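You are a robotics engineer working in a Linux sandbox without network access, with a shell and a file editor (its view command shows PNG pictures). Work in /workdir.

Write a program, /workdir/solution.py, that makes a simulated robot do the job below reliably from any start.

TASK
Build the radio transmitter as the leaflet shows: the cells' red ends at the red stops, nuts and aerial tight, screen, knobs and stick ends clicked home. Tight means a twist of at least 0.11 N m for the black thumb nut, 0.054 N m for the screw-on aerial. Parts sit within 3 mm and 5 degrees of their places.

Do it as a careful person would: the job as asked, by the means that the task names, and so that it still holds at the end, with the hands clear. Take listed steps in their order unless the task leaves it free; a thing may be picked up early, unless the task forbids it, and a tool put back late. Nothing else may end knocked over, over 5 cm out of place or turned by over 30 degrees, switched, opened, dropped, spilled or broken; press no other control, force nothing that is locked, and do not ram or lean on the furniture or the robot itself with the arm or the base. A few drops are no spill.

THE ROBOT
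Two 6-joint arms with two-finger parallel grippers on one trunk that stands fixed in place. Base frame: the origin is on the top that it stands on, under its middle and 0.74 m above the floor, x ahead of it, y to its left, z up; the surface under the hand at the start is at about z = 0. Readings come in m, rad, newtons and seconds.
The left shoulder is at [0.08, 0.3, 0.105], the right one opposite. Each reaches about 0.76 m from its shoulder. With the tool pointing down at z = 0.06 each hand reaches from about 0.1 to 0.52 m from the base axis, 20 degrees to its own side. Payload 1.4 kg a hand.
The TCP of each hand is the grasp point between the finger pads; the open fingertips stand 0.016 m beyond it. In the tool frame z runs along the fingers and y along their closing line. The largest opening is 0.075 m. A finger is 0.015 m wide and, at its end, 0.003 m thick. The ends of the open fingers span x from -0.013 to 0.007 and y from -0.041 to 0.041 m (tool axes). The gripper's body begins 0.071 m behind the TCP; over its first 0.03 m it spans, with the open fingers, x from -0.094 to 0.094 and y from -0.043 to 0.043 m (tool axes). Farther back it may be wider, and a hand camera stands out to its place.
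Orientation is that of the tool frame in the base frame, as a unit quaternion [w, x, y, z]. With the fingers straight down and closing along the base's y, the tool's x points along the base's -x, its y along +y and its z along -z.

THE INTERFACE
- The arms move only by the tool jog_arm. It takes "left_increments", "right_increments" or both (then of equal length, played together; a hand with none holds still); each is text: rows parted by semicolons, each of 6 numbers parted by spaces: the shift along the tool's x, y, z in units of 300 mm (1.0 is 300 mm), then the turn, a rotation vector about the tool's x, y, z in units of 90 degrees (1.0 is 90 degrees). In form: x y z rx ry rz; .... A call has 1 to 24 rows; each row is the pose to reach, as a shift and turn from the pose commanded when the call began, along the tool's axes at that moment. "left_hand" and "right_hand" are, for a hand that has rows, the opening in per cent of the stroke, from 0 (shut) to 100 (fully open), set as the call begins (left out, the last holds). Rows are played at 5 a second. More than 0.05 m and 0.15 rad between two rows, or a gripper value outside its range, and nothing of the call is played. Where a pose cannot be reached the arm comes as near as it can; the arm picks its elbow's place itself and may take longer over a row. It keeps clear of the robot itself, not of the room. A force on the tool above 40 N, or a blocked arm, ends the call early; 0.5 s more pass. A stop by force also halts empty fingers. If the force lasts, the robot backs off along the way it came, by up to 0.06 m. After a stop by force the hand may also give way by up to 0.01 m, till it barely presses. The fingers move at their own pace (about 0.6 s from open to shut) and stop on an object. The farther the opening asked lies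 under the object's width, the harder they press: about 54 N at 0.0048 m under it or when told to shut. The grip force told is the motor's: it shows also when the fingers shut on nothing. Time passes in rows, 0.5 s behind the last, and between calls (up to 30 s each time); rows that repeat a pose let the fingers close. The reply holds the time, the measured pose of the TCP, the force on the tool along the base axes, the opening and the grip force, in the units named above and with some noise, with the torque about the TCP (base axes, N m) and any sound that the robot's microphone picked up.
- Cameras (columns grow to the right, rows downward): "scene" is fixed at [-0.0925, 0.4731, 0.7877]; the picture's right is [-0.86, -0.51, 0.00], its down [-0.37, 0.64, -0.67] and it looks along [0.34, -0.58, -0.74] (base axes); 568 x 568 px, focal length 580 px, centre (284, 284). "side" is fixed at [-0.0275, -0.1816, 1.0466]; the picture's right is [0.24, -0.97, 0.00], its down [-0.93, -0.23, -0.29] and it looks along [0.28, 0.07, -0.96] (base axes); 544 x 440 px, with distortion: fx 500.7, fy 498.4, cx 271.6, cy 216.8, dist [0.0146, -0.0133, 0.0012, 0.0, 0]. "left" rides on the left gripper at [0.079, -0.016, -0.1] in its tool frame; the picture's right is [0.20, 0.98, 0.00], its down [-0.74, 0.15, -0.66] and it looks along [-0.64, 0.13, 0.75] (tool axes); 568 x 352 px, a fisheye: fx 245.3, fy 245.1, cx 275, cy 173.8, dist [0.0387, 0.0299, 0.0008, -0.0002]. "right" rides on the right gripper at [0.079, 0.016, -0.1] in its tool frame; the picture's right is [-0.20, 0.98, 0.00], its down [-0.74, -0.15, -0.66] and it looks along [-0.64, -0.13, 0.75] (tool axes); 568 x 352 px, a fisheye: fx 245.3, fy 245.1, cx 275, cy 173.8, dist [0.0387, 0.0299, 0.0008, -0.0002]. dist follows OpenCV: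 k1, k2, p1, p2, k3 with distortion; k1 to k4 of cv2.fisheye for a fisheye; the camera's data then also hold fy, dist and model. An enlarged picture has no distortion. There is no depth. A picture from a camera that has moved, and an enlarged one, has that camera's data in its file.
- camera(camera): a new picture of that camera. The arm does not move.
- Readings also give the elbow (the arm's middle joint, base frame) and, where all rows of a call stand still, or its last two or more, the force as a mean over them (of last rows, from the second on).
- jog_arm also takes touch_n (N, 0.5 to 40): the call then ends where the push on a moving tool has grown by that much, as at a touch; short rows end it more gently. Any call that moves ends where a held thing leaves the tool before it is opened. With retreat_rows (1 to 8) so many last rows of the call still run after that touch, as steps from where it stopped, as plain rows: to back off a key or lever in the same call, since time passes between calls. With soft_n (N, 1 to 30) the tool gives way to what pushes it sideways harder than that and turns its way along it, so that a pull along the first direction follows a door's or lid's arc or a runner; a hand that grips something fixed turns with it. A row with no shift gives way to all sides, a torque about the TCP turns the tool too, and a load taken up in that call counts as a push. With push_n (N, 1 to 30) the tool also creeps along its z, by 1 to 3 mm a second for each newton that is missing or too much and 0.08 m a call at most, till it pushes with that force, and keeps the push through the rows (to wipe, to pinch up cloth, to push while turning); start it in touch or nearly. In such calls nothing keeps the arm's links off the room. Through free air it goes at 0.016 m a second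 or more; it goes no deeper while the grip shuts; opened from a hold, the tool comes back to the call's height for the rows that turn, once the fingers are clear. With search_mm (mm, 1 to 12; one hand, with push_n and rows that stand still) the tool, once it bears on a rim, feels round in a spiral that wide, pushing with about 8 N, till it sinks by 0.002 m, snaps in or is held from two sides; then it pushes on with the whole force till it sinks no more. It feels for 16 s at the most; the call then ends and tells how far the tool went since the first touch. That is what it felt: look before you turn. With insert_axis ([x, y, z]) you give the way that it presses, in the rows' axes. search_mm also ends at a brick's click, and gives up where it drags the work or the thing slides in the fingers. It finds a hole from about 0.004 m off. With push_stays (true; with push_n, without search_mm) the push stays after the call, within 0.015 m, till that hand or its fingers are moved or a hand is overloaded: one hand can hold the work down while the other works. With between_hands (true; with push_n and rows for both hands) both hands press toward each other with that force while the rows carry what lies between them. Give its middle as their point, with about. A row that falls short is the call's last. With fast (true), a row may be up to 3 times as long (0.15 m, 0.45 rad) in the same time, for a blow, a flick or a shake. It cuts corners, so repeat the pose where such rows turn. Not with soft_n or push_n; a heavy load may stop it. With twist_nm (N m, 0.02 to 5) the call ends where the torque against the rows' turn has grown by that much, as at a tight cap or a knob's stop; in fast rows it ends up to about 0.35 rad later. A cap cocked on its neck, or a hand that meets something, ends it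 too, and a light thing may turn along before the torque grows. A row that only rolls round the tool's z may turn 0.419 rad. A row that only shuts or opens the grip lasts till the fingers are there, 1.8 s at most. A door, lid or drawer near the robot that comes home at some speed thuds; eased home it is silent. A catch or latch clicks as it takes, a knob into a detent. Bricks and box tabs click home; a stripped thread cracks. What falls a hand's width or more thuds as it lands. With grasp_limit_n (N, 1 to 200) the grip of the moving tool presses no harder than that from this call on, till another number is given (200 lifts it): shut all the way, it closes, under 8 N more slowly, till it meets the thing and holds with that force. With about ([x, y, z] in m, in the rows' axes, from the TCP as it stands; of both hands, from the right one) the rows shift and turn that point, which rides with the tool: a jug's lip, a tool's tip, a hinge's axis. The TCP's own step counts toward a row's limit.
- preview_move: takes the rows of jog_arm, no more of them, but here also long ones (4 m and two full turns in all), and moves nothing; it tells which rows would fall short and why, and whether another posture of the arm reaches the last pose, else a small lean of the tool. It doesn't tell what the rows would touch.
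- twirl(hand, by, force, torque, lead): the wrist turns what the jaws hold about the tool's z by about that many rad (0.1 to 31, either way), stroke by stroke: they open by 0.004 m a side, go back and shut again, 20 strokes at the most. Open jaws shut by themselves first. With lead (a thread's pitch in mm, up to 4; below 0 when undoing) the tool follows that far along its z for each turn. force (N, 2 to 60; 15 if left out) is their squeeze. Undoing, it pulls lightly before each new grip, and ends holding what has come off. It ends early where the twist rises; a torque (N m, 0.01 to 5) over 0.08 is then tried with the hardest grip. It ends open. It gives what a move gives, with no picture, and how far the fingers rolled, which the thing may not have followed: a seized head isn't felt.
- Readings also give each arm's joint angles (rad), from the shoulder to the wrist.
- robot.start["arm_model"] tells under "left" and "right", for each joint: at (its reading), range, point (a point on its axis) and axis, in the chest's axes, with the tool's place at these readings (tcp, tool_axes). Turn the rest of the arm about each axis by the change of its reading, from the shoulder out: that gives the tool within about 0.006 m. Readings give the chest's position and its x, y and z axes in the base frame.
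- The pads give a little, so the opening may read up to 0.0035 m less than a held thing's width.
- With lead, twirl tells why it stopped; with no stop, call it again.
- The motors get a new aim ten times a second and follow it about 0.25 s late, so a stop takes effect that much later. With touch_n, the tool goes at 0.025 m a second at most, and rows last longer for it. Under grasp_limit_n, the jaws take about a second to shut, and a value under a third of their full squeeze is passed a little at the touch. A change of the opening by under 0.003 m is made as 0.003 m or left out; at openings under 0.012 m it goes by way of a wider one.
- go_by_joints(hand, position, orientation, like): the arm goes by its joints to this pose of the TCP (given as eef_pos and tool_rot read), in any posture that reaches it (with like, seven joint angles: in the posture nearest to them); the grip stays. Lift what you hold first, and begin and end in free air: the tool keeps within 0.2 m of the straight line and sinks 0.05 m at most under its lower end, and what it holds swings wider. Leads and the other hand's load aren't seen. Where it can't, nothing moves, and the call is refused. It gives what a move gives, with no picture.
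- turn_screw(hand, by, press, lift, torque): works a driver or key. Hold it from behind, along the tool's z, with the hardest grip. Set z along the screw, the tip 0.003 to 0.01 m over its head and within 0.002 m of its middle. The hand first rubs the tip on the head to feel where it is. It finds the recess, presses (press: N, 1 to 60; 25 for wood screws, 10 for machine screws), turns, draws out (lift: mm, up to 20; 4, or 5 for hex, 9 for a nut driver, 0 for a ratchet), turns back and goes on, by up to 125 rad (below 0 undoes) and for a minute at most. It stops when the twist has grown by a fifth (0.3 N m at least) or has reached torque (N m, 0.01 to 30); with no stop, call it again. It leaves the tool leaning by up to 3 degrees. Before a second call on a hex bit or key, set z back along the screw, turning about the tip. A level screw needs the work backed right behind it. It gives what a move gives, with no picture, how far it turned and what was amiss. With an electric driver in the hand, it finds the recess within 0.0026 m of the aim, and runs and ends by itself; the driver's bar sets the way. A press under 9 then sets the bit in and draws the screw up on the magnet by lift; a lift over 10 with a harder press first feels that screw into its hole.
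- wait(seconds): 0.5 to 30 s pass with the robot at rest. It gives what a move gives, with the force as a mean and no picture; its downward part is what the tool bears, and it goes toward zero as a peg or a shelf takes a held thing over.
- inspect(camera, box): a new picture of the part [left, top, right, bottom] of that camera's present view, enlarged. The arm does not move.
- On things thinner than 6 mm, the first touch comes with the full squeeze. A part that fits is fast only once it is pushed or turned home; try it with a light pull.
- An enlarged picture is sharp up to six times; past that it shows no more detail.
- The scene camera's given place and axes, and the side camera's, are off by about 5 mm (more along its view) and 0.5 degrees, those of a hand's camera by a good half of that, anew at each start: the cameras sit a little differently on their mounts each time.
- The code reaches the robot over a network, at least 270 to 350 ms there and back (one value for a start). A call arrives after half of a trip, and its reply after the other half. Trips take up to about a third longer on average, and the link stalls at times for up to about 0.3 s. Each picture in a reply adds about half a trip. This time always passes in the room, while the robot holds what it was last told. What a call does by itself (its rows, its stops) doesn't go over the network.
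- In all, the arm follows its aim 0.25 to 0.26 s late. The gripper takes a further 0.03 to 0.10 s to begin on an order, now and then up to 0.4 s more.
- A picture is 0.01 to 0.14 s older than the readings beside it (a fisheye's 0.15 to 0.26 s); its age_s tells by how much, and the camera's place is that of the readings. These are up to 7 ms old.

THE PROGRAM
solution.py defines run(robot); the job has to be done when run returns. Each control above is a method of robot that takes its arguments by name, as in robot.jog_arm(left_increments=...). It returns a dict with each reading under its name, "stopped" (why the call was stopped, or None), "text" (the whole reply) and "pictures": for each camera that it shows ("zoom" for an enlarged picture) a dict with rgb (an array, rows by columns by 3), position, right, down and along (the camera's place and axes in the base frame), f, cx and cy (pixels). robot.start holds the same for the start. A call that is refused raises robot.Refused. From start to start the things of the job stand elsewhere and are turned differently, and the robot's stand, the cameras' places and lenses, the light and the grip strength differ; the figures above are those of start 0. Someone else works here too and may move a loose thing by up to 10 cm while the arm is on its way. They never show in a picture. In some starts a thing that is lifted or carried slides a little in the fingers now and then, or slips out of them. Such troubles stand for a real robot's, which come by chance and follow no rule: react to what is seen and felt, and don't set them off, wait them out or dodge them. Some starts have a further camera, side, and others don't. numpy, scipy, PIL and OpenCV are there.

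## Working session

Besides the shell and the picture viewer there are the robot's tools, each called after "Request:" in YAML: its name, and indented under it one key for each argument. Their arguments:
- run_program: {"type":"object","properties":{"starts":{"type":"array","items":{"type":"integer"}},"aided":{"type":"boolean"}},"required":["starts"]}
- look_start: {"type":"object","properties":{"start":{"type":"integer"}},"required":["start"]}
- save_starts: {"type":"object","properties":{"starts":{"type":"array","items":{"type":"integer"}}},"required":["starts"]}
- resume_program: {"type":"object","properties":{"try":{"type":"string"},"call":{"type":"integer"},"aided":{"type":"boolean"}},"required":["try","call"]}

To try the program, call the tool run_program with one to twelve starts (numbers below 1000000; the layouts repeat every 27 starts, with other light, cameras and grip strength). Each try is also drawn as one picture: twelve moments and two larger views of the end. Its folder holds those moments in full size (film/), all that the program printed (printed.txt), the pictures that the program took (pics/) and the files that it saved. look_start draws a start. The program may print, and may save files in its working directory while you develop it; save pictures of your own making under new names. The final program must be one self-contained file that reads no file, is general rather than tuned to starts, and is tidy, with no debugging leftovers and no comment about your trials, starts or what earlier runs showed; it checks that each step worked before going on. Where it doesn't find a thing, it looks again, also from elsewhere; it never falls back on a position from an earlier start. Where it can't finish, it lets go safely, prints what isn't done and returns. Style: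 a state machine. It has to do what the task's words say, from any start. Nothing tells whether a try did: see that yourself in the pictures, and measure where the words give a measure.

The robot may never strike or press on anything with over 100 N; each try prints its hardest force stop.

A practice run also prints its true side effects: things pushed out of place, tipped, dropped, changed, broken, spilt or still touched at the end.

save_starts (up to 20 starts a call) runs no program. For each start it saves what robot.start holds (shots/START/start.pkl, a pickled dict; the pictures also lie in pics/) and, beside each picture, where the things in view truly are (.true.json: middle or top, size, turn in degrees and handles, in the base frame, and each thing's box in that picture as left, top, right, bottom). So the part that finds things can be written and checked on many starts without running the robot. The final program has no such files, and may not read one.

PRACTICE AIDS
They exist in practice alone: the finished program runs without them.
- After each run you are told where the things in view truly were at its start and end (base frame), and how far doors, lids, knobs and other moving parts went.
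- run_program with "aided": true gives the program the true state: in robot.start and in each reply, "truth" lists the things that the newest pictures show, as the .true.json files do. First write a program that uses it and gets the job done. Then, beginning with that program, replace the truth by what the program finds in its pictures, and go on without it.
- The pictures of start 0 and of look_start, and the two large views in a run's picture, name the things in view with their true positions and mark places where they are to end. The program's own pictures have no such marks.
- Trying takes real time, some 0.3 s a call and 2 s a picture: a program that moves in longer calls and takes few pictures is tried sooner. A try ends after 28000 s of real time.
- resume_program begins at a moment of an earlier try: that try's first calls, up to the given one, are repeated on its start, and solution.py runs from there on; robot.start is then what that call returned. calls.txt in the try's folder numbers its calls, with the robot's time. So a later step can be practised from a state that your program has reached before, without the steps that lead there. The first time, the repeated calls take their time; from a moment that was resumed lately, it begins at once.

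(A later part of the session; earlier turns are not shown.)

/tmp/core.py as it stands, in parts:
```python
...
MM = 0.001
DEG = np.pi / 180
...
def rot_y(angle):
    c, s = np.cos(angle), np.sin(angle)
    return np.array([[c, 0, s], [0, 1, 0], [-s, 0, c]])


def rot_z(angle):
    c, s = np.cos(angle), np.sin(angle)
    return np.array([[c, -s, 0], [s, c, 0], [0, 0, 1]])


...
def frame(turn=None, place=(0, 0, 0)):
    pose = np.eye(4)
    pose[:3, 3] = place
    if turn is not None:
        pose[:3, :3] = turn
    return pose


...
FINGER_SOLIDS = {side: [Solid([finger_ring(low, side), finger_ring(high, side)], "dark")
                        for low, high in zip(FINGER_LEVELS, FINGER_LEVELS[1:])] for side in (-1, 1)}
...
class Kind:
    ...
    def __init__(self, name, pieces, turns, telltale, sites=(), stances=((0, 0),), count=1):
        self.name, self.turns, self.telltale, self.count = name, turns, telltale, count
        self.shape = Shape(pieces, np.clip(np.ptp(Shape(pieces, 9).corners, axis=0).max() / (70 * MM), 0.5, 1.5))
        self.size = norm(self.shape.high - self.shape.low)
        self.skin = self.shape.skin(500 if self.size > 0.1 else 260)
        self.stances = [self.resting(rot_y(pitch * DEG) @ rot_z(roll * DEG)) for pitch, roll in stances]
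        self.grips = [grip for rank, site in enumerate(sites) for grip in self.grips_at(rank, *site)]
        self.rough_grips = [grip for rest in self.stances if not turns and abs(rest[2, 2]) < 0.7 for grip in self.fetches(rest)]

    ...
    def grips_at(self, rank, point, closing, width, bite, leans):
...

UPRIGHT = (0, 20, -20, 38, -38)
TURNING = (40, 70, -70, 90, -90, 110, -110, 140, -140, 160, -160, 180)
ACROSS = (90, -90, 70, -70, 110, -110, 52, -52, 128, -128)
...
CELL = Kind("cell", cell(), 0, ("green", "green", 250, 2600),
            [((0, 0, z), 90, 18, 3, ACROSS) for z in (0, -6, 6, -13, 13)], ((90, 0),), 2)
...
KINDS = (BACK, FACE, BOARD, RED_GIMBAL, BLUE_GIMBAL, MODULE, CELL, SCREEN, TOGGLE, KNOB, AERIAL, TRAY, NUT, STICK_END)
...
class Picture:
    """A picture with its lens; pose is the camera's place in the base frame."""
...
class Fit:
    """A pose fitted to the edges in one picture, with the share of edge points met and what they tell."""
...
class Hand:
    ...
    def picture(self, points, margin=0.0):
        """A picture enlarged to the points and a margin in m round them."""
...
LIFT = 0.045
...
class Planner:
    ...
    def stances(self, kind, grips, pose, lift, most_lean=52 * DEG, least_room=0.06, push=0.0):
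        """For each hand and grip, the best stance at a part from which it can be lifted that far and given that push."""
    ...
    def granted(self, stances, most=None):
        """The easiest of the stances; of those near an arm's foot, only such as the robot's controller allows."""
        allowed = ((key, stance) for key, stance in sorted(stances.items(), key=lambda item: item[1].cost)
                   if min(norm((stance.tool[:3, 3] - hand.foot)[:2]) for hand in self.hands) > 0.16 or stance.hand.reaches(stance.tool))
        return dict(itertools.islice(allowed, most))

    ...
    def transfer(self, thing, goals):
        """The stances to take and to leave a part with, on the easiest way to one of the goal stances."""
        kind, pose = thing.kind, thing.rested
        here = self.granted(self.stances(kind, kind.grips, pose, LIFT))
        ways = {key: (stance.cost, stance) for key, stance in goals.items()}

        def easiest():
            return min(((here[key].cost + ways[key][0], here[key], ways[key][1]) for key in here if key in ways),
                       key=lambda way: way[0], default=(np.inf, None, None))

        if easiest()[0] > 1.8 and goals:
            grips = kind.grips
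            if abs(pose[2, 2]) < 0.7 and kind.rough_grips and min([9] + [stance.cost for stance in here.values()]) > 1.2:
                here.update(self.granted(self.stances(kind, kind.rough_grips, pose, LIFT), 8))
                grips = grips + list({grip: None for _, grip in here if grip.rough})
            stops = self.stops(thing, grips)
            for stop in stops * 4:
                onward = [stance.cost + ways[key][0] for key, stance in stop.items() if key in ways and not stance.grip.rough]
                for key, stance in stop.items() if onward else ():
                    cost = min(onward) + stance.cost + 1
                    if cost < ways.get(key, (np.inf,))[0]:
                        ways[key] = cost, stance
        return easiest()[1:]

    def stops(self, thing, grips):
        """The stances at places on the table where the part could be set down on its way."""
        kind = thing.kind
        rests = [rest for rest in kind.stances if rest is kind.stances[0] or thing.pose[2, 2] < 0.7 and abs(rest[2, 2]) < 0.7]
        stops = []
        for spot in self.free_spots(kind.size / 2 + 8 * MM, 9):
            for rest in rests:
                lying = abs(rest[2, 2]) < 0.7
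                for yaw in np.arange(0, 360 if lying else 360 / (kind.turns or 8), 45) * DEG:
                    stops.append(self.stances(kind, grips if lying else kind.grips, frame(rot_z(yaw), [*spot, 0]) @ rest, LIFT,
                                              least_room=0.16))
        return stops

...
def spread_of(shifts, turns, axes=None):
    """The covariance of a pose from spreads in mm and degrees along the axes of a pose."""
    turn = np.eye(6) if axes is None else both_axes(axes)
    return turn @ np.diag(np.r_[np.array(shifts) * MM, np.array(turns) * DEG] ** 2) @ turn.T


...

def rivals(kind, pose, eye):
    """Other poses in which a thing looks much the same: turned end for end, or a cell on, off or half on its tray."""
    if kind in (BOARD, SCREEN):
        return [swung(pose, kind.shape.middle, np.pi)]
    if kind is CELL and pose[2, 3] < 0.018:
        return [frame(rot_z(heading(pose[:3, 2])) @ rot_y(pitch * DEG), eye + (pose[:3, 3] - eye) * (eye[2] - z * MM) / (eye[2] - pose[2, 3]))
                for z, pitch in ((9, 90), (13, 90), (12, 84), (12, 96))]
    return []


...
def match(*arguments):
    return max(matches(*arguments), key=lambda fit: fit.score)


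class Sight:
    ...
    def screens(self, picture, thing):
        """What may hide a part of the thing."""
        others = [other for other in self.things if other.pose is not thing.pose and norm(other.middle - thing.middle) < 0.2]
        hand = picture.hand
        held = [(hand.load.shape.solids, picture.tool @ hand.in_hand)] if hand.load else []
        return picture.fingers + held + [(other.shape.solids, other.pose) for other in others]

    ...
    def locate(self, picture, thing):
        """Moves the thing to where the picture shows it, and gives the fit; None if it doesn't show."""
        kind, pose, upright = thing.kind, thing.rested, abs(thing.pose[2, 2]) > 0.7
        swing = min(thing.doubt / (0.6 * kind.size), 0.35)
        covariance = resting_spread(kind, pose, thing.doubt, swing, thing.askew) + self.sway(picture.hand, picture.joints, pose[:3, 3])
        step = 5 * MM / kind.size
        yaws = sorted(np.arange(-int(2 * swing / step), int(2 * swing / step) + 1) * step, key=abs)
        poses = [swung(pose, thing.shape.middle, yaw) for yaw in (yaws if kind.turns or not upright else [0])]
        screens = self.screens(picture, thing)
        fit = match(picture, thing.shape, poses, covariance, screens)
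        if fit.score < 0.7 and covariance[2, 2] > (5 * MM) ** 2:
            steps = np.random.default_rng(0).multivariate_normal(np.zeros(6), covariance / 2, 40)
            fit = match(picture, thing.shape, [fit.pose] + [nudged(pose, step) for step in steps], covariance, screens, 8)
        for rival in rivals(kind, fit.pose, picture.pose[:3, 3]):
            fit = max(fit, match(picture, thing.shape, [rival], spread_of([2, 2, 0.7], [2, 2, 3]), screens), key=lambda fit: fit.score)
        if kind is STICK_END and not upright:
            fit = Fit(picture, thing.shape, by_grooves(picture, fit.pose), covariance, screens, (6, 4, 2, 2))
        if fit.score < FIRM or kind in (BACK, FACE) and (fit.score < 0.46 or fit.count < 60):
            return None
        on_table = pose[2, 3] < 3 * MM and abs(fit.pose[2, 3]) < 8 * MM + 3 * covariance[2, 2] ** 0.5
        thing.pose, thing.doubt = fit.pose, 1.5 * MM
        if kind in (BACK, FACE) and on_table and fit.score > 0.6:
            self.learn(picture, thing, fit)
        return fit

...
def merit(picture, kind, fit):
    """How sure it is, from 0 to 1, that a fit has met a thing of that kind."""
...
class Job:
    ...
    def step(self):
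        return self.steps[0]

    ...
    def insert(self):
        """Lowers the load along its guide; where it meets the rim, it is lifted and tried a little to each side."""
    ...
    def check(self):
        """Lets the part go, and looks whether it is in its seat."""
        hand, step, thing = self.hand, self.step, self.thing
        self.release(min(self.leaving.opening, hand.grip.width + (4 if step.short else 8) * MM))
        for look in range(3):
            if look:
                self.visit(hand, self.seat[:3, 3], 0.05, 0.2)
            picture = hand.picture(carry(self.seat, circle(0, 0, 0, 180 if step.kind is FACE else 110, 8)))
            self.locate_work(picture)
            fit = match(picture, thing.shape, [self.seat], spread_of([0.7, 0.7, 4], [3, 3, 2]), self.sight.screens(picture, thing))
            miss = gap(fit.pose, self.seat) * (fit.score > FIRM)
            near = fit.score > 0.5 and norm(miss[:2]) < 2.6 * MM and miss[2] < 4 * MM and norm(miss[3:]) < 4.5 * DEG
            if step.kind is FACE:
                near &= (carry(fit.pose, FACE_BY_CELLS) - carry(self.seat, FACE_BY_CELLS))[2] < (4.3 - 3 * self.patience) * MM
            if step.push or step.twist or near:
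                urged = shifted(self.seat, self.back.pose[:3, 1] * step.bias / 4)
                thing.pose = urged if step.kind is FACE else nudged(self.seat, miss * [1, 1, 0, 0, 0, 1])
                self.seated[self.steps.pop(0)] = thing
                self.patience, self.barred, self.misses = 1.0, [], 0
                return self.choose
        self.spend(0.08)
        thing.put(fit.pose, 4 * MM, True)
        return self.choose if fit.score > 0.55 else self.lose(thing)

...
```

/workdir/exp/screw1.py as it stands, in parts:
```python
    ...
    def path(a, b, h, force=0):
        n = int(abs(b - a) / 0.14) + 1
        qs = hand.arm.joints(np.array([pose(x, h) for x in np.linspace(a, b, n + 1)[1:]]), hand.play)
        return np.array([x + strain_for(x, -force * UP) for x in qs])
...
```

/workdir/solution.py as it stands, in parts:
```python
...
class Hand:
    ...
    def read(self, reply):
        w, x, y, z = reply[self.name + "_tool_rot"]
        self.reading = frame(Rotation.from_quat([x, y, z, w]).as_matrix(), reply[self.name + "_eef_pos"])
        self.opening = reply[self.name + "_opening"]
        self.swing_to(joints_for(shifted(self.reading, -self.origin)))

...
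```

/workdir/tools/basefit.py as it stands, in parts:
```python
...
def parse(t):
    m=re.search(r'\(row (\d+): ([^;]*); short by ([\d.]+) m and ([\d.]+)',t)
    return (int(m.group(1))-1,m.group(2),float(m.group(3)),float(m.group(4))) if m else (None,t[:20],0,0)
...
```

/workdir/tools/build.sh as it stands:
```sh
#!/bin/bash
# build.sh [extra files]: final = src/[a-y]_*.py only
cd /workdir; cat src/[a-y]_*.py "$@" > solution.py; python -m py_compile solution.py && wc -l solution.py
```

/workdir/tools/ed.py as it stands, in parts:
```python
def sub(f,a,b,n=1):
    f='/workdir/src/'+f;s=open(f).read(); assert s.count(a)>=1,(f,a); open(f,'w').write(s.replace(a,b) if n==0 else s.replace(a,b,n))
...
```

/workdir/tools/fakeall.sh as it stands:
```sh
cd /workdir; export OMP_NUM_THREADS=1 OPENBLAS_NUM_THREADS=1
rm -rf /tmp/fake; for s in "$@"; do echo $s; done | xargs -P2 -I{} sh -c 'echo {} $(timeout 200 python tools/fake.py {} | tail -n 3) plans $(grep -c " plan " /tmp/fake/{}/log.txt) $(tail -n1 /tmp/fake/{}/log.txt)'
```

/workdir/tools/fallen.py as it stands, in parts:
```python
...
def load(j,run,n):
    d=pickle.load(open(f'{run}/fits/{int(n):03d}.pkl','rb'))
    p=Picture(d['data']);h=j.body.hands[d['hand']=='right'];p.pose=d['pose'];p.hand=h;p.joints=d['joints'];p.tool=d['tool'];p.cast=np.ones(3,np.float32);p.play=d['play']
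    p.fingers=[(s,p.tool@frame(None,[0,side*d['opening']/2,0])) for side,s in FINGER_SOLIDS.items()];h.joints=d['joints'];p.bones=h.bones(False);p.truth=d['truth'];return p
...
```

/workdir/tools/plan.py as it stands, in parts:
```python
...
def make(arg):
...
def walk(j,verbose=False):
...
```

```bash
cd /workdir; export OMP_NUM_THREADS=1 OPENBLAS_NUM_THREADS=1; rm -rf /tmp/src034; cp -r src /tmp/src034; PYTHONPATH=tools python - <<'E'
from ed import *
sub('i_look.py','''def rivals(kind, pose, eye):''','''def by_red_end(picture, fit, screens):
    """The fit of a cell, turned end for end if its colours agree better that way round."""
    turned = [fit.pose @ frame(rot_y(np.pi), [0, 0, shift * MM]) for shift in (0, -10)]
    fits = [Fit(picture, CELL.shape, pose, spread_of([3, 3, 2], [2, 2, 3]), screens, (8, 5, 3, 2)) for pose in turned]
    return max([fit] + fits, key=lambda other: merit(picture, CELL, other) + 0.15 * (other is fit))


def rivals(kind, pose, eye):''')
sub('i_look.py','''        for rival in rivals(kind, fit.pose, picture.pose[:3, 3]):''','''        if kind is CELL:
            fit = by_red_end(picture, fit, screens)
        for rival in rivals(kind, fit.pose, picture.pose[:3, 3]):''')
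sub('m_job.py','''            fit = match(picture, thing.shape, [self.seat], spread_of([0.7, 0.7, 4], [3, 3, 2]), self.sight.screens(picture, thing))
''','''            screens = self.sight.screens(picture, thing)
            fit = match(picture, thing.shape, [self.seat], spread_of([0.7, 0.7, 4], [3, 3, 2]), screens)
            if step.kind is CELL:
                fit = by_red_end(picture, fit, screens)
''')
sub('c_parts.py','''        self.rough_grips = [''','''        self.spare_grips = [grip for rank, site in enumerate(sites) for grip in self.grips_at(rank, *site[:-1], SPARE)]
        self.rough_grips = [''')
sub('c_parts.py','''UPRIGHT = (0, 20, -20, 38, -38)
''','''UPRIGHT, SPARE = (0, 20, -20, 38, -38), (10, -10, 29, -29, 46, -46, -51)
''')
sub('h_plan.py','''                grips = grips + list({grip: None for _, grip in here if grip.rough})
''','''            if not here and kind.spare_grips:
                here = self.granted(self.stances(kind, kind.spare_grips, pose, LIFT), 6)
            grips = kind.grips + list({grip: None for _, grip in here if grip not in kind.grips})
''')
sub('h_plan.py','''            grips = kind.grips
''','')
sub('h_plan.py','''            stops = self.stops(thing, grips)
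            for stop in stops * 4:''','''            for stop in self.stops(thing, grips) * 4:''')
sub('h_plan.py','''                for yaw in np.arange(0, 360 if lying else 360 / (kind.turns or 8), 45) * DEG:
                    stops.append(self.stances(kind, grips if lying else kind.grips, frame(rot_z(yaw), [*spot, 0]) @ rest, LIFT,
                                              least_room=0.16))
''','''                fitting = [grip for grip in grips if lying or not grip.rough]
                for yaw in np.arange(0, 360 if lying else 360 / (kind.turns or 8), 45) * DEG if fitting else ():
                    stops.append(self.stances(kind, fitting, frame(rot_z(yaw), [*spot, 0]) @ rest, LIFT, least_room=0.16))
''')
E
cat src/[a-y]_*.py > /tmp/core.py; diff -r /tmp/src034 src; cat > /tmp/tp.py <<'E'
import sys; sys.path.insert(0,'/workdir/tools')
import time; t0=time.process_time()
from plan import *
print('import',time.process_time()-t0,[(k.name,len(k.spare_grips)) for k in KINDS])
print(walk(make('/workdir/runs/035_start400/ck/0287.pkl'),True))
E
python /tmp/tp.py &
cat > /tmp/tc.py <<'E'
import sys,glob;sys.path.insert(0,'/workdir/tools')
from plan import *
rows=[]
for run in sorted(glob.glob('/workdir/runs/03[0-5]_*')):
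    for f in sorted(glob.glob(run+'/fits/*.pkl')):
        d=pickle.load(open(f,'rb'))
        if not d['state'] or d['state'][0] not in('approach','check','set_down','reconsider') or 'cell' not in str(d['state']): continue
        for name,pose,score,pp in d['fits']:
            if name=='cell':
                p=Picture(d['data']);p.pose=pp;p.tool=d['tool'];p.bones=np.zeros((1,3))+[0,0,9.];p.cast=np.ones(3,np.float32)
                p.fingers=[(s,p.tool@frame(None,[0,side*d['opening']/2,0])) for side,s in FINGER_SOLIDS.items()]
                fit=Fit(p,CELL.shape,pose,spread_of([.5]*3,[.5]*3),p.fingers,(2,))
                t0=time.process_time();b=by_red_end(p,fit,p.fingers);dt=time.process_time()-t0
                fl=type('F',(),dict(pose=fit.pose@frame(rot_y(np.pi)),score=.3))
                wrong=[Fit(p,CELL.shape,fit.pose@frame(rot_y(np.pi),[0,0,s*MM]),spread_of([3,3,2],[2,2,3]),p.fingers,(8,5,3,2)) for s in (0,-10)]
                back=[by_red_end(p,w,p.fingers).pose[:3,2]@fit.pose[:3,2]>0 for w in wrong]
                rows.append((run[-12:],f[-7:-4],d['state'][0],merit(p,CELL,fit),max(merit(p,CELL,w) for w in wrong),b is not fit,all(back),dt))
print(len(rows),'time',np.mean([r[-1] for r in rows]))
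for r in rows:
    if r[5] or not r[6] or r[3]-r[4]<.3: print('%s %s %s own %.2f other %.2f flipped %s recovers %s'%r[:7])
E
python /tmp/tc.py; wait
```

```text
diff -r /tmp/src034/c_parts.py src/c_parts.py
179a180
>         self.spare_grips = [grip for rank, site in enumerate(sites) for grip in self.grips_at(rank, *site[:-1], SPARE)]
234c235
< UPRIGHT = (0, 20, -20, 38, -38)
---
> UPRIGHT, SPARE = (0, 20, -20, 38, -38), (10, -10, 29, -29, 46, -46, -51)
diff -r /tmp/src034/h_plan.py src/h_plan.py
127d126
<             grips = kind.grips
130,132c129,132
<                 grips = grips + list({grip: None for _, grip in here if grip.rough})
<             stops = self.stops(thing, grips)
<             for stop in stops * 4:
---
>             if not here and kind.spare_grips:
>                 here = self.granted(self.stances(kind, kind.spare_grips, pose, LIFT), 6)
>             grips = kind.grips + list({grip: None for _, grip in here if grip not in kind.grips})
>             for stop in self.stops(thing, grips) * 4:
148,150c148,150
<                 for yaw in np.arange(0, 360 if lying else 360 / (kind.turns or 8), 45) * DEG:
<                     stops.append(self.stances(kind, grips if lying else kind.grips, frame(rot_z(yaw), [*spot, 0]) @ rest, LIFT,
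<                                               least_room=0.16))
---
>                 fitting = [grip for grip in grips if lying or not grip.rough]
>                 for yaw in np.arange(0, 360 if lying else 360 / (kind.turns or 8), 45) * DEG if fitting else ():
>                     stops.append(self.stances(kind, fitting, frame(rot_z(yaw), [*spot, 0]) @ rest, LIFT, least_room=0.16))
diff -r /tmp/src034/i_look.py src/i_look.py
66a67,73
> def by_red_end(picture, fit, screens):
>     """The fit of a cell, turned end for end if its colours agree better that way round."""
>     turned = [fit.pose @ frame(rot_y(np.pi), [0, 0, shift * MM]) for shift in (0, -10)]
>     fits = [Fit(picture, CELL.shape, pose, spread_of([3, 3, 2], [2, 2, 3]), screens, (8, 5, 3, 2)) for pose in turned]
>     return max([fit] + fits, key=lambda other: merit(picture, CELL, other) + 0.15 * (other is fit))
> 
> 
136a144,145
>         if kind is CELL:
>             fit = by_red_end(picture, fit, screens)
diff -r /tmp/src034/m_job.py src/m_job.py
646c646,649
<             fit = match(picture, thing.shape, [self.seat], spread_of([0.7, 0.7, 4], [3, 3, 2]), self.sight.screens(picture, thing))
---
>             screens = self.sight.screens(picture, thing)
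>             fit = match(picture, thing.shape, [self.seat], spread_of([0.7, 0.7, 4], [3, 3, 2]), screens)
>             if step.kind is CELL:
>                 fit = by_red_end(picture, fit, screens)
import 1.8298183650000002 [('back shell', 0), ('face shell', 28), ('board', 27), ('red gimbal', 7), ('blue gimbal', 7), ('module', 14), ('cell', 15), ('screen', 28), ('toggle', 7), ('knob', 7), ('aerial', 14), ('cell tray', 0), ('thumb nut', 7), ('stick end', 7)]
('hops 10 slow 2.2', ['toggle@[ 0.52 -0.15] r-46(0.8,0.3) l0(0.0,0.0)', 'module@[0.4  0.02] l0(0.7,0.2)', 'red gimbal@[0.11 0.08] l0(0.0,0.3)', 'blue gimbal@[0.28 0.3 ] l0(0.0,0.3)', 'face shell@[0.41 0.47] l-20(0.2,0.2) l0(0.1,0.0)', 'thumb nut@[ 0.39 -0.05] l0(0.9,0.0)', 'thumb nut@[ 0.3  -0.18] r0(0.0,0.0) l0(0.0,0.1)', 'knob@[ 0.36 -0.12] r0(0.0,0.9)', 'knob@[ 0.44 -0.11] r0(0.3,0.0) l0(0.0,0.1)', 'stick end@[ 0.03 -0.11] r-38r(1.2,1.1) r40(0.3,0.3) l0(0.0,0.0)', 'stick end@[ 0.01 -0.19] r0r(2.5,1.7) r40(0.3,0.3) l0(0.0,0.0)', 'aerial@[ 0.36 -0.17] r-90(0.3,0.3) r45(0.5,0.5) l0(0.0,0.0)'])
199 time 0.05708847198492454
031_start272 055 set_down own 0.77 other 0.49 flipped False recovers True
031_start272 065 set_down own 0.74 other 0.47 flipped False recovers True
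031_start272 073 check own 0.87 other 0.74 flipped False recovers False
031_start275 064 check own 0.80 other 0.71 flipped False recovers False
031_start281 067 set_down own 0.90 other 0.72 flipped False recovers True
031_start281 074 check own 0.79 other 0.73 flipped False recovers False
031_start283 070 check own 0.86 other 0.73 flipped False recovers False
031_start286 068 check own 0.80 other 0.72 flipped False recovers False
031_start288 053 set_down own 0.53 other 0.29 flipped False recovers True
031_start288 064 check own 0.81 other 0.72 flipped False recovers False
031_start290 078 check own 0.90 other 0.73 flipped False recovers True
031_start291 064 check own 0.85 other 0.71 flipped False recovers False
031_start293 081 check own 0.80 other 0.65 flipped False recovers False
031_start295 078 check own 0.83 other 0.54 flipped False recovers True
031_start295 083 check own 0.86 other 0.74 flipped False recovers False
033_start321 065 check own 0.83 other 0.66 flipped False recovers True
033_start324 051 set_down own 0.73 other 0.46 flipped False recovers True
033_start324 062 set_down own 0.12 other 0.15 flipped False recovers False
033_start324 063 set_down own 0.85 other 0.67 flipped False recovers True
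033_start324 068 check own 0.75 other 0.69 flipped False recovers False
033_start325 070 check own 0.81 other 0.68 flipped False recovers False
033_start327 066 check own 0.86 other 0.72 flipped False recovers False
033_start328 063 set_down own 0.77 other 0.51 flipped False recovers True
033_start328 069 check own 0.81 other 0.74 flipped False recovers False
033_start330 067 check own 0.81 other 0.72 flipped False recovers False
033_start331 069 check own 0.85 other 0.73 flipped False recovers False
033_start332 101 set_down own 0.76 other 0.48 flipped False recovers True
033_start332 114 check own 0.84 other 0.72 flipped False recovers False
033_start333 061 set_down own 0.75 other 0.48 flipped False recovers True
033_start333 069 check own 0.83 other 0.71 flipped False recovers False
033_start334 065 check own 0.82 other 0.72 flipped False recovers False
033_start336 058 check own 0.85 other 0.73 flipped False recovers False
033_start338 080 check own 0.94 other 0.81 flipped False recovers False
035_start380 063 set_down own 0.73 other 0.44 flipped False recovers True
035_start380 070 check own 0.85 other 0.73 flipped False recovers False
035_start382 065 set_down own 0.77 other 0.47 flipped False recovers True
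035_start382 071 check own 0.80 other 0.70 flipped False recovers False
035_start383 059 check own 0.81 other 0.73 flipped False recovers False
035_start391 062 check own 0.86 other 0.73 flipped False recovers False
035_start393 057 check own 0.82 other 0.71 flipped False recovers False
035_start395 067 check own 0.85 other 0.72 flipped False recovers False
035_start397 073 check own 0.83 other 0.70 flipped False recovers False
035_start399 053 approach own 0.32 other 0.89 flipped True recovers False
035_start399 058 check own 0.24 other 0.86 flipped True recovers False
035_start400 082 check own 0.85 other 0.72 flipped False recovers False
035_start404 052 set_down own 0.77 other 0.54 flipped False recovers True
035_start404 053 set_down own 0.19 other 0.24 flipped False recovers False
035_start404 059 approach own 0.06 other 0.16 flipped False recovers False
035_start404 069 check own 0.79 other 0.75 flipped False recovers False
```

```bash
cd /workdir; export OMP_NUM_THREADS=1 OPENBLAS_NUM_THREADS=1; grep -n "stop.txt\|'stop'" -A3 src/z_dev.py | cut -c1-220; bash tools/build.sh src/z_dev.py; bash tools/fakeall.sh 22 21
```

```text
121:        if DEV.get('stop', lambda j, s: 0)(self, _n) or os.path.exists('/workdir/stop.txt') or time.time() - DEV['t0'] > DEV.get('limit', 6000): return None
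122-        return DEV.get(_n, old)(self)
123-    _wrap(Job, _n)(_state)
124-@_wrap(Hand, 'press')
2784 solution.py
21 plans 27 996 1454.6 end real 37 cpu 34
22 plans 31 1089 1756.4 end real 45 cpu 42
```

```bash
cd /workdir; echo "DEV['stop'] = lambda j, s: s == 'choose' and j.step.kind is MODULE" >> solution.py; tail -15 solution.py | cut -c1-200
```

```text
    return old(self)
_final = run
def run(robot):
    if os.path.exists('/workdir/drops.txt') and robot.start.get('truth'):
        for places, kinds in eval(open('/workdir/drops.txt').read()):
            if all(min(norm(np.array(t['centre'][:2]) - p) for t in robot.start['truth'] if 'shell' in t['name']) < .004 for p in places): DEV['drops'] = kinds
    note('cwd', os.getcwd(), DEV['drops'])
    if 'ck' in DEV:
        for h, a in zip(('left', 'right'), pickle.load(open(DEV['ck'], 'rb'))['arms']):
            if h not in robot.start.setdefault('pictures', {}): robot.start['pictures'][h] = robot.camera(camera=h)['pictures'][h]
    try: _final(_Robot(robot))
    except Exception:
        note(traceback.format_exc()); print(traceback.format_exc()[-600:])
    _flush(); note('end real %.0f cpu %.0f' % (time.time() - DEV['t0'], time.process_time()))
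DEV['stop'] = lambda j, s: s == 'choose' and j.step.kind is MODULE
```

Request:
run_program:
  starts: [399,400]
  aided: true

```text
start 399: the program ran to its end; ended at 573 s after 370 calls; force stops 0; side effects: none; picture: runs/036_start399/film.png
truly, at the start (base frame, m): transmitter back shell middle [0.291, 0.153, 0.026], turned -90.0 degrees; transmitter face shell middle [0.365, 0.415, 0.019], turned -104.0 degrees; main board middle [0.135, 0.493, 0.019], turned 155.0 degrees; radio module middle [0.57, -0.115, 0.023], turned 24.0 degrees; red stick gimbal middle [0.173, 0.224, 0.025], turned -114.0 degrees; toggle unit middle [0.153, -0.257, 0.026], turned 170.0 degrees; green round cell middle [0.039, 0.089, 0.009], turned -20.0 degrees; blue stick gimbal middle [0.448, 0.164, 0.025], turned -163.0 degrees; toggle unit middle [0.348, 0.03, 0.026], turned -12.0 degrees; green round cell middle [0.151, 0.178, 0.009], turned -160.0 degrees; display screen middle [0.331, -0.037, 0.01], turned -157.0 degrees; black thumb nut middle [0.184, -0.08, 0.009], turned -95.0 degrees; silver stick end middle [0.067, -0.035, 0.007], turned -147.0 degrees; yellow knob middle [0.421, -0.027, 0.008], turned -143.0 degrees; black thumb nut middle [0.234, -0.049, 0.009], turned -49.0 degrees; silver stick end middle [0.328, -0.095, 0.007], turned 19.0 degrees
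truly, at the end (base frame, m): transmitter back shell middle [0.291, 0.152, 0.026], turned -90.0 degrees; transmitter face shell middle [0.365, 0.415, 0.019], turned -104.0 degrees; main board middle [0.263, 0.152, 0.033], turned -90.0 degrees; radio module middle [0.57, -0.115, 0.023], turned 24.0 degrees; red stick gimbal middle [0.173, 0.224, 0.025], turned -114.0 degrees; toggle unit middle [0.343, 0.093, 0.03], turned 90.0 degrees; green round cell middle [0.236, 0.117, 0.02], turned -90.0 degrees; blue stick gimbal middle [0.448, 0.164, 0.025], turned -163.0 degrees; toggle unit middle [0.343, 0.212, 0.03], turned 0.0 degrees; green round cell middle [0.236, 0.188, 0.02], turned -90.0 degrees; display screen middle [0.263, 0.152, 0.026], turned -90.0 degrees; black thumb nut middle [0.184, -0.08, 0.009], turned -95.0 degrees; silver stick end middle [0.067, -0.035, 0.007], turned -147.0 degrees; yellow knob middle [0.421, -0.027, 0.008], turned -143.0 degrees; black thumb nut middle [0.234, -0.049, 0.009], turned -49.0 degrees; silver stick end middle [0.328, -0.095, 0.007], turned 19.0 degrees

start 400: the program ran to its end; ended at 480 s after 279 calls; force stops 0; side effects: none; picture: runs/036_start400/film.png
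truly, at the start (base frame, m): transmitter back shell middle [0.308, 0.159, 0.026], turned 20.0 degrees; transmitter face shell middle [0.42, 0.47, 0.019], turned -116.0 degrees; main board middle [0.18, 0.516, 0.019], turned 69.0 degrees; radio module middle [0.407, 0.022, 0.023], turned -31.0 degrees; red stick gimbal middle [0.116, 0.081, 0.025], turned -134.0 degrees; toggle unit middle [0.531, -0.149, 0.026], turned -158.0 degrees; green round cell middle [0.236, 0.011, 0.009], turned 118.0 degrees; blue stick gimbal middle [0.291, 0.302, 0.025], turned 65.0 degrees; toggle unit middle [0.304, -0.013, 0.026], turned 23.0 degrees; green round cell middle [0.199, -0.105, 0.013], turned -119.0 degrees; display screen middle [0.321, -0.067, 0.01], turned -25.0 degrees; black thumb nut middle [0.403, -0.042, 0.009], turned -102.0 degrees; silver stick end middle [0.036, -0.112, 0.007], turned 81.0 degrees; yellow knob middle [0.452, -0.101, 0.008], turned 36.0 degrees; black thumb nut middle [0.31, -0.179, 0.009], turned 51.0 degrees; silver stick end middle [0.022, -0.194, 0.007], turned -149.0 degrees
truly, at the end (base frame, m): transmitter back shell middle [0.308, 0.16, 0.026], turned 20.0 degrees; transmitter face shell middle [0.42, 0.47, 0.019], turned -116.0 degrees; main board middle [0.318, 0.134, 0.033], turned 21.0 degrees; radio module middle [0.407, 0.022, 0.023], turned -31.0 degrees; red stick gimbal middle [0.116, 0.081, 0.025], turned -134.0 degrees; toggle unit middle [0.346, 0.229, 0.03], turned 20.0 degrees; green round cell middle [0.295, 0.095, 0.02], turned 20.0 degrees; blue stick gimbal middle [0.291, 0.302, 0.025], turned 65.0 degrees; toggle unit middle [0.234, 0.187, 0.03], turned 110.0 degrees; green round cell middle [0.361, 0.12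, 0.02], turned 20.0 degrees; display screen middle [0.318, 0.134, 0.026], turned 21.0 degrees; black thumb nut middle [0.403, -0.042, 0.009], turned -102.0 degrees; silver stick end middle [0.036, -0.112, 0.007], turned 81.0 degrees; yellow knob middle [0.452, -0.101, 0.008], turned 36.0 degrees; black thumb nut middle [0.31, -0.179, 0.009], turned 51.0 degrees; silver stick end middle [0.022, -0.194, 0.007], turned -149.0 degrees
```

```bash
cd /workdir; for r in 036_start399 036_start400; do grep -n " plan \|locate cell\|locate toggle\|merit\|seated\|load toggle" runs/$r/log.txt | cut -c1-210 | tail -32; echo; done; python tools/sumlog.py 036 | sed 's/\(!orc\)\+/!orc/g' | cut -c1-400
```

```text
224: 234  383.4 merit 0.279
225: 234  383.4 merit 0.262
226: 234  383.4  pic 67 locate cell True 0.963 333 moved [ 0.02 -0.16  0.54  3.16 -3.02  0.07] z 9.9 tilt 90.34
227: 234  383.4 merit 0.946
255: 256  412.9    seated? cell 0.937 [ 0.07  1.13  0.4   0.4  -0.06 -0.12]
257: 256  412.9 plan cell [0.04 0.09 0.01] 8 0.1s [('left', -90, '', 18, 22, 0.32, array([0.04, 0.09, 0.01])), ('left', -90, '', 18, 22, 0.69, array([0.24, 0.12, 0.02]))]
260: 261  419.5 merit 0.899
261: 261  419.5 merit 0.267
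262: 261  419.5 merit 0.248
263: 261  419.5  pic 72 locate cell True 0.936 331 moved [ 4.22  1.99  1.85 -0.02  0.47 -0.19] z 9.3 tilt 90.76
264: 261  419.5 merit 0.899
299: 290  458.4    seated? cell 0.908 [0.44 0.98 1.03 0.85 0.59 0.15]
301: 290  458.4 plan toggle [0.35 0.03 0.03] 3 0.0s [('left', -20, '', 16, 30, 0.13, array([0.35, 0.03, 0.  ])), ('left', -20, '', 16, 30, 0.12, array([0.34, 0.21, 0.  ]))]
304: 295  465.1  pic 78 locate toggle True 0.863 466 moved [ 1.66  2.59  0.06 -0.17 -0.14 -0.48] z 0.7 tilt 0.05
305: 295  465.1 merit 0.839
311: 300  473.0  pic 79 load toggle True 0.801 off [-0.3   0.46 -1.38 -0.84 -0.09  0.11] SLID
314: 302  477.2  pic 80 load toggle True 0.857 off [ 0.06 -0.01 -0.24 -0.01 -0.2  -0.17] 
319: 305  480.6  pic 81 load toggle True 0.831 off [ 0.33 -0.08 -0.54  0.04 -0.15 -0.08] 
332: 316  495.1    seated? toggle 0.81 [-0.11  0.06  0.62  0.1  -0.59 -0.1 ]
338: 322  495.1 plan toggle [ 0.15 -0.26  0.03] 4 0.3s [('right', 38, '', 16, 30, 2.07, array([ 0.15, -0.26,  0.  ])), ('right', 38, '', 16, 30, 0.29, array([0.23, 0.01, 0.  ]))]
342: 328  507.5  pic 83 locate toggle True 0.714 284 moved [ 0.45  3.3   1.92 -0.09 -0.11  1.88] z 1.7 tilt 0.09
343: 328  507.5 merit 0.799
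351: 335  517.3  pic 84 load toggle True 0.734 off [-0.1  -0.04  0.25  0.11  0.24  0.21] 
354: 338  525.0  pic 85 load toggle True 0.788 off [-0.02 -0.01 -0.07  0.11  0.13  0.27] 
358: 344  533.2  pic 86 locate toggle True 0.75 305 moved [-0.61 -0.17  0.07 -0.1   0.2  -0.16] z 0.1 tilt 0.22
360: 344  533.2 plan toggle [0.23 0.01 0.03] 4 0.0s [('left', 0, '', 16, 30, 0.01, array([0.23, 0.01, 0.  ])), ('left', 0, '', 16, 30, 0.03, array([0.34, 0.09, 0.  ]))]
364: 350  543.4  pic 87 locate toggle True 0.806 456 moved [ 1.9   0.37  0.34  0.03 -0.19 -0.18] z 0.4 tilt 0.07
365: 350  543.4 merit 0.82
373: 357  553.3  pic 88 load toggle True 0.877 off [ 0.37 -0.01 -1.88  0.13 -0.16 -0.04] 
376: 359  557.0  pic 89 load toggle True 0.882 off [-0.    0.07 -1.22  0.16  0.   -0.05] 
380: 361  559.4  pic 90 load toggle True 0.865 off [ 0.23  0.03 -1.49  0.17  0.09 -0.07] 
391: 370  571.9    seated? toggle 0.799 [-0.43  0.09  1.34  0.12 -0.35 -0.03]

158: 150  286.7 merit 0.359
159: 150  286.7 merit 0.371
160: 150  286.7  pic 47 locate cell True 0.917 333 moved [ 0.02  2.65 -0.18  0.35  0.15 -0.06] z 8.4 tilt 89.58
161: 150  286.7 merit 0.871
189: 172  316.6    seated? cell 0.905 [-0.7  -0.63  0.79 -0.56  0.35 -0.09]
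191: 172  316.6 plan cell [ 0.19 -0.11  0.01] 7 0.0s [('left', -110, '', 18, 32, 0.46, array([ 0.19, -0.11,  0.01])), ('left', -110, '', 18, 22, 0.71, array([0.35, 0.12, 0.02]))]
195: 178  329.4 merit 0.811
196: 178  329.4 merit 0.231
197: 178  329.4 merit 0.32
198: 178  329.4  pic 52 locate cell True 0.819 333 moved [-1.72  0.65  4.03 -1.81  1.8   4.87] z 14.8 tilt 90.18
199: 178  329.4 merit 0.811
232: 204  364.7    seated? cell 0.911 [-0.63 -0.64  1.04 -0.45  0.33  0.11]
234: 204  364.7 plan toggle [ 0.3  -0.02  0.03] 4 0.0s [('left', 0, '', 16, 30, 0.16, array([ 0.3 , -0.02,  0.  ])), ('left', 0, '', 16, 30, 0.03, array([0.23, 0.19, 0.  ]))]
237: 210  374.6  pic 58 locate toggle True 0.735 459 moved [-1.19  1.35  0.31 -0.14 -0.07  0.12] z 0.3 tilt 0.07
238: 210  374.6 merit 0.76
245: 216  383.3  pic 59 load toggle True 0.841 off [ 0.96 -0.08 -0.61  0.07 -0.29 -0.05] 
248: 218  388.1  pic 60 load toggle True 0.851 off [ 1.12 -0.07 -0.7   0.02 -0.12  0.01] 
253: 221  391.5  pic 61 load toggle True 0.814 off [ 1.29 -0.11 -1.05  0.05 -0.21 -0.06] 
265: 231  404.5    seated? toggle 0.757 [-0.34 -0.23  1.86 -0.42 -0.5   0.33]
267: 231  404.5 plan toggle [ 0.52 -0.15  0.03] 3 0.5s [('right', -51, '', 16, 30, 0.27, array([ 0.52, -0.15,  0.  ])), ('right', -51, '', 16, 30, 0.34, array([0.18, 0.09, 0.  ]))]
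271: 237  414.9  pic 63 locate toggle True 0.826 454 moved [ 0.22 -0.29 -0.47  0.06  0.05 -0.57] z -0.2 tilt 0.03
272: 237  414.9 merit 0.853
278: 242  422.8  pic 64 load toggle True 0.831 off [-1.04 -0.11 -0.14  0.06  0.85  0.23] 
281: 245  430.2  pic 65 load toggle True 0.75 off [-1.17 -0.14  0.04  0.04  0.56  0.55] 
285: 251  438.2  pic 66 locate toggle True 0.754 362 moved [-1.2   1.25  0.93  0.04 -0.07 -0.23] z 0.9 tilt 0.08
287: 251  438.2 plan toggle [0.18 0.09 0.03] 3 0.0s [('left', 0, '', 16, 30, 0.01, array([0.18, 0.09, 0.  ])), ('left', 0, '', 16, 30, 0.03, array([0.34, 0.23, 0.  ]))]
291: 257  449.7  pic 67 locate toggle True 0.744 459 moved [ 1.81 -2.54 -0.57 -0.04  0.1   0.46] z 0.4 tilt 0.04
292: 257  449.7 merit 0.793
298: 262  457.2  pic 68 load toggle True 0.86 off [ 0.39  0.01 -1.57 -0.21 -0.44 -0.01] 
301: 264  461.4  pic 69 load toggle True 0.845 off [ 0.    0.05 -0.96 -0.11 -0.37 -0.1 ] 
306: 267  464.6  pic 70 load toggle True 0.842 off [ 0.37 -0.02 -1.3  -0.05 -0.17 -0.1 ] 
320: 279  479.6    seated? toggle 0.762 [-0.28 -0.04  1.92  0.44 -0.66 -0.04]

036_start399 0:board [wake][calibrate][survey] | 101:board ca?[search]cagCAIk(0.6) | 149:screen cagCAIPk(-0.9) | 180:cell c!orcagdcagCAIk(4.3) | 256:cell cagCAIk(4.8) | 290:toggle cagCAIk(0.4) | 316:toggle c!orcagdcagCAIk(0.6) | 370:module c 370  571.9 end real 654 cpu 54
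    
036_start400 0:board [wake][calibrate][survey] | 89:board cagCAIk(0.1) | 115:screen cagCAIPk(-2.0) | 144:cell cagCAIk(6.7) | 172:cell cagCAIk(4.5) | 204:toggle cagCAIk(0.9) | 231:toggle cagdcagCAIk(0.8) | 279:module c 279  479.6 end real 558 cpu 49
    
```

```bash
cd /workdir; bash tools/build.sh; cp solution.py final_037.py; python -c "import ast;ast.parse(open('solution.py').read())"; grep -c "DEV\b" solution.py; grep -n "open(\|pickle\|truth" solution.py | head; awk 'length>150' solution.py | wc -l; ls resume.txt stop.txt drops.txt 2>&1; ls -d runs/*_start{412,416,419,421,423,425,426,427,428,430} 2>/dev/null; df -h /workdir | tail -1
```

```text
2596 solution.py
0
0
ls: cannot access 'resume.txt': No such file or directory
ls: cannot access 'stop.txt': No such file or directory
ls: cannot access 'drops.txt': No such file or directory
/dev/vda        252G   27G   55G  33% /
```

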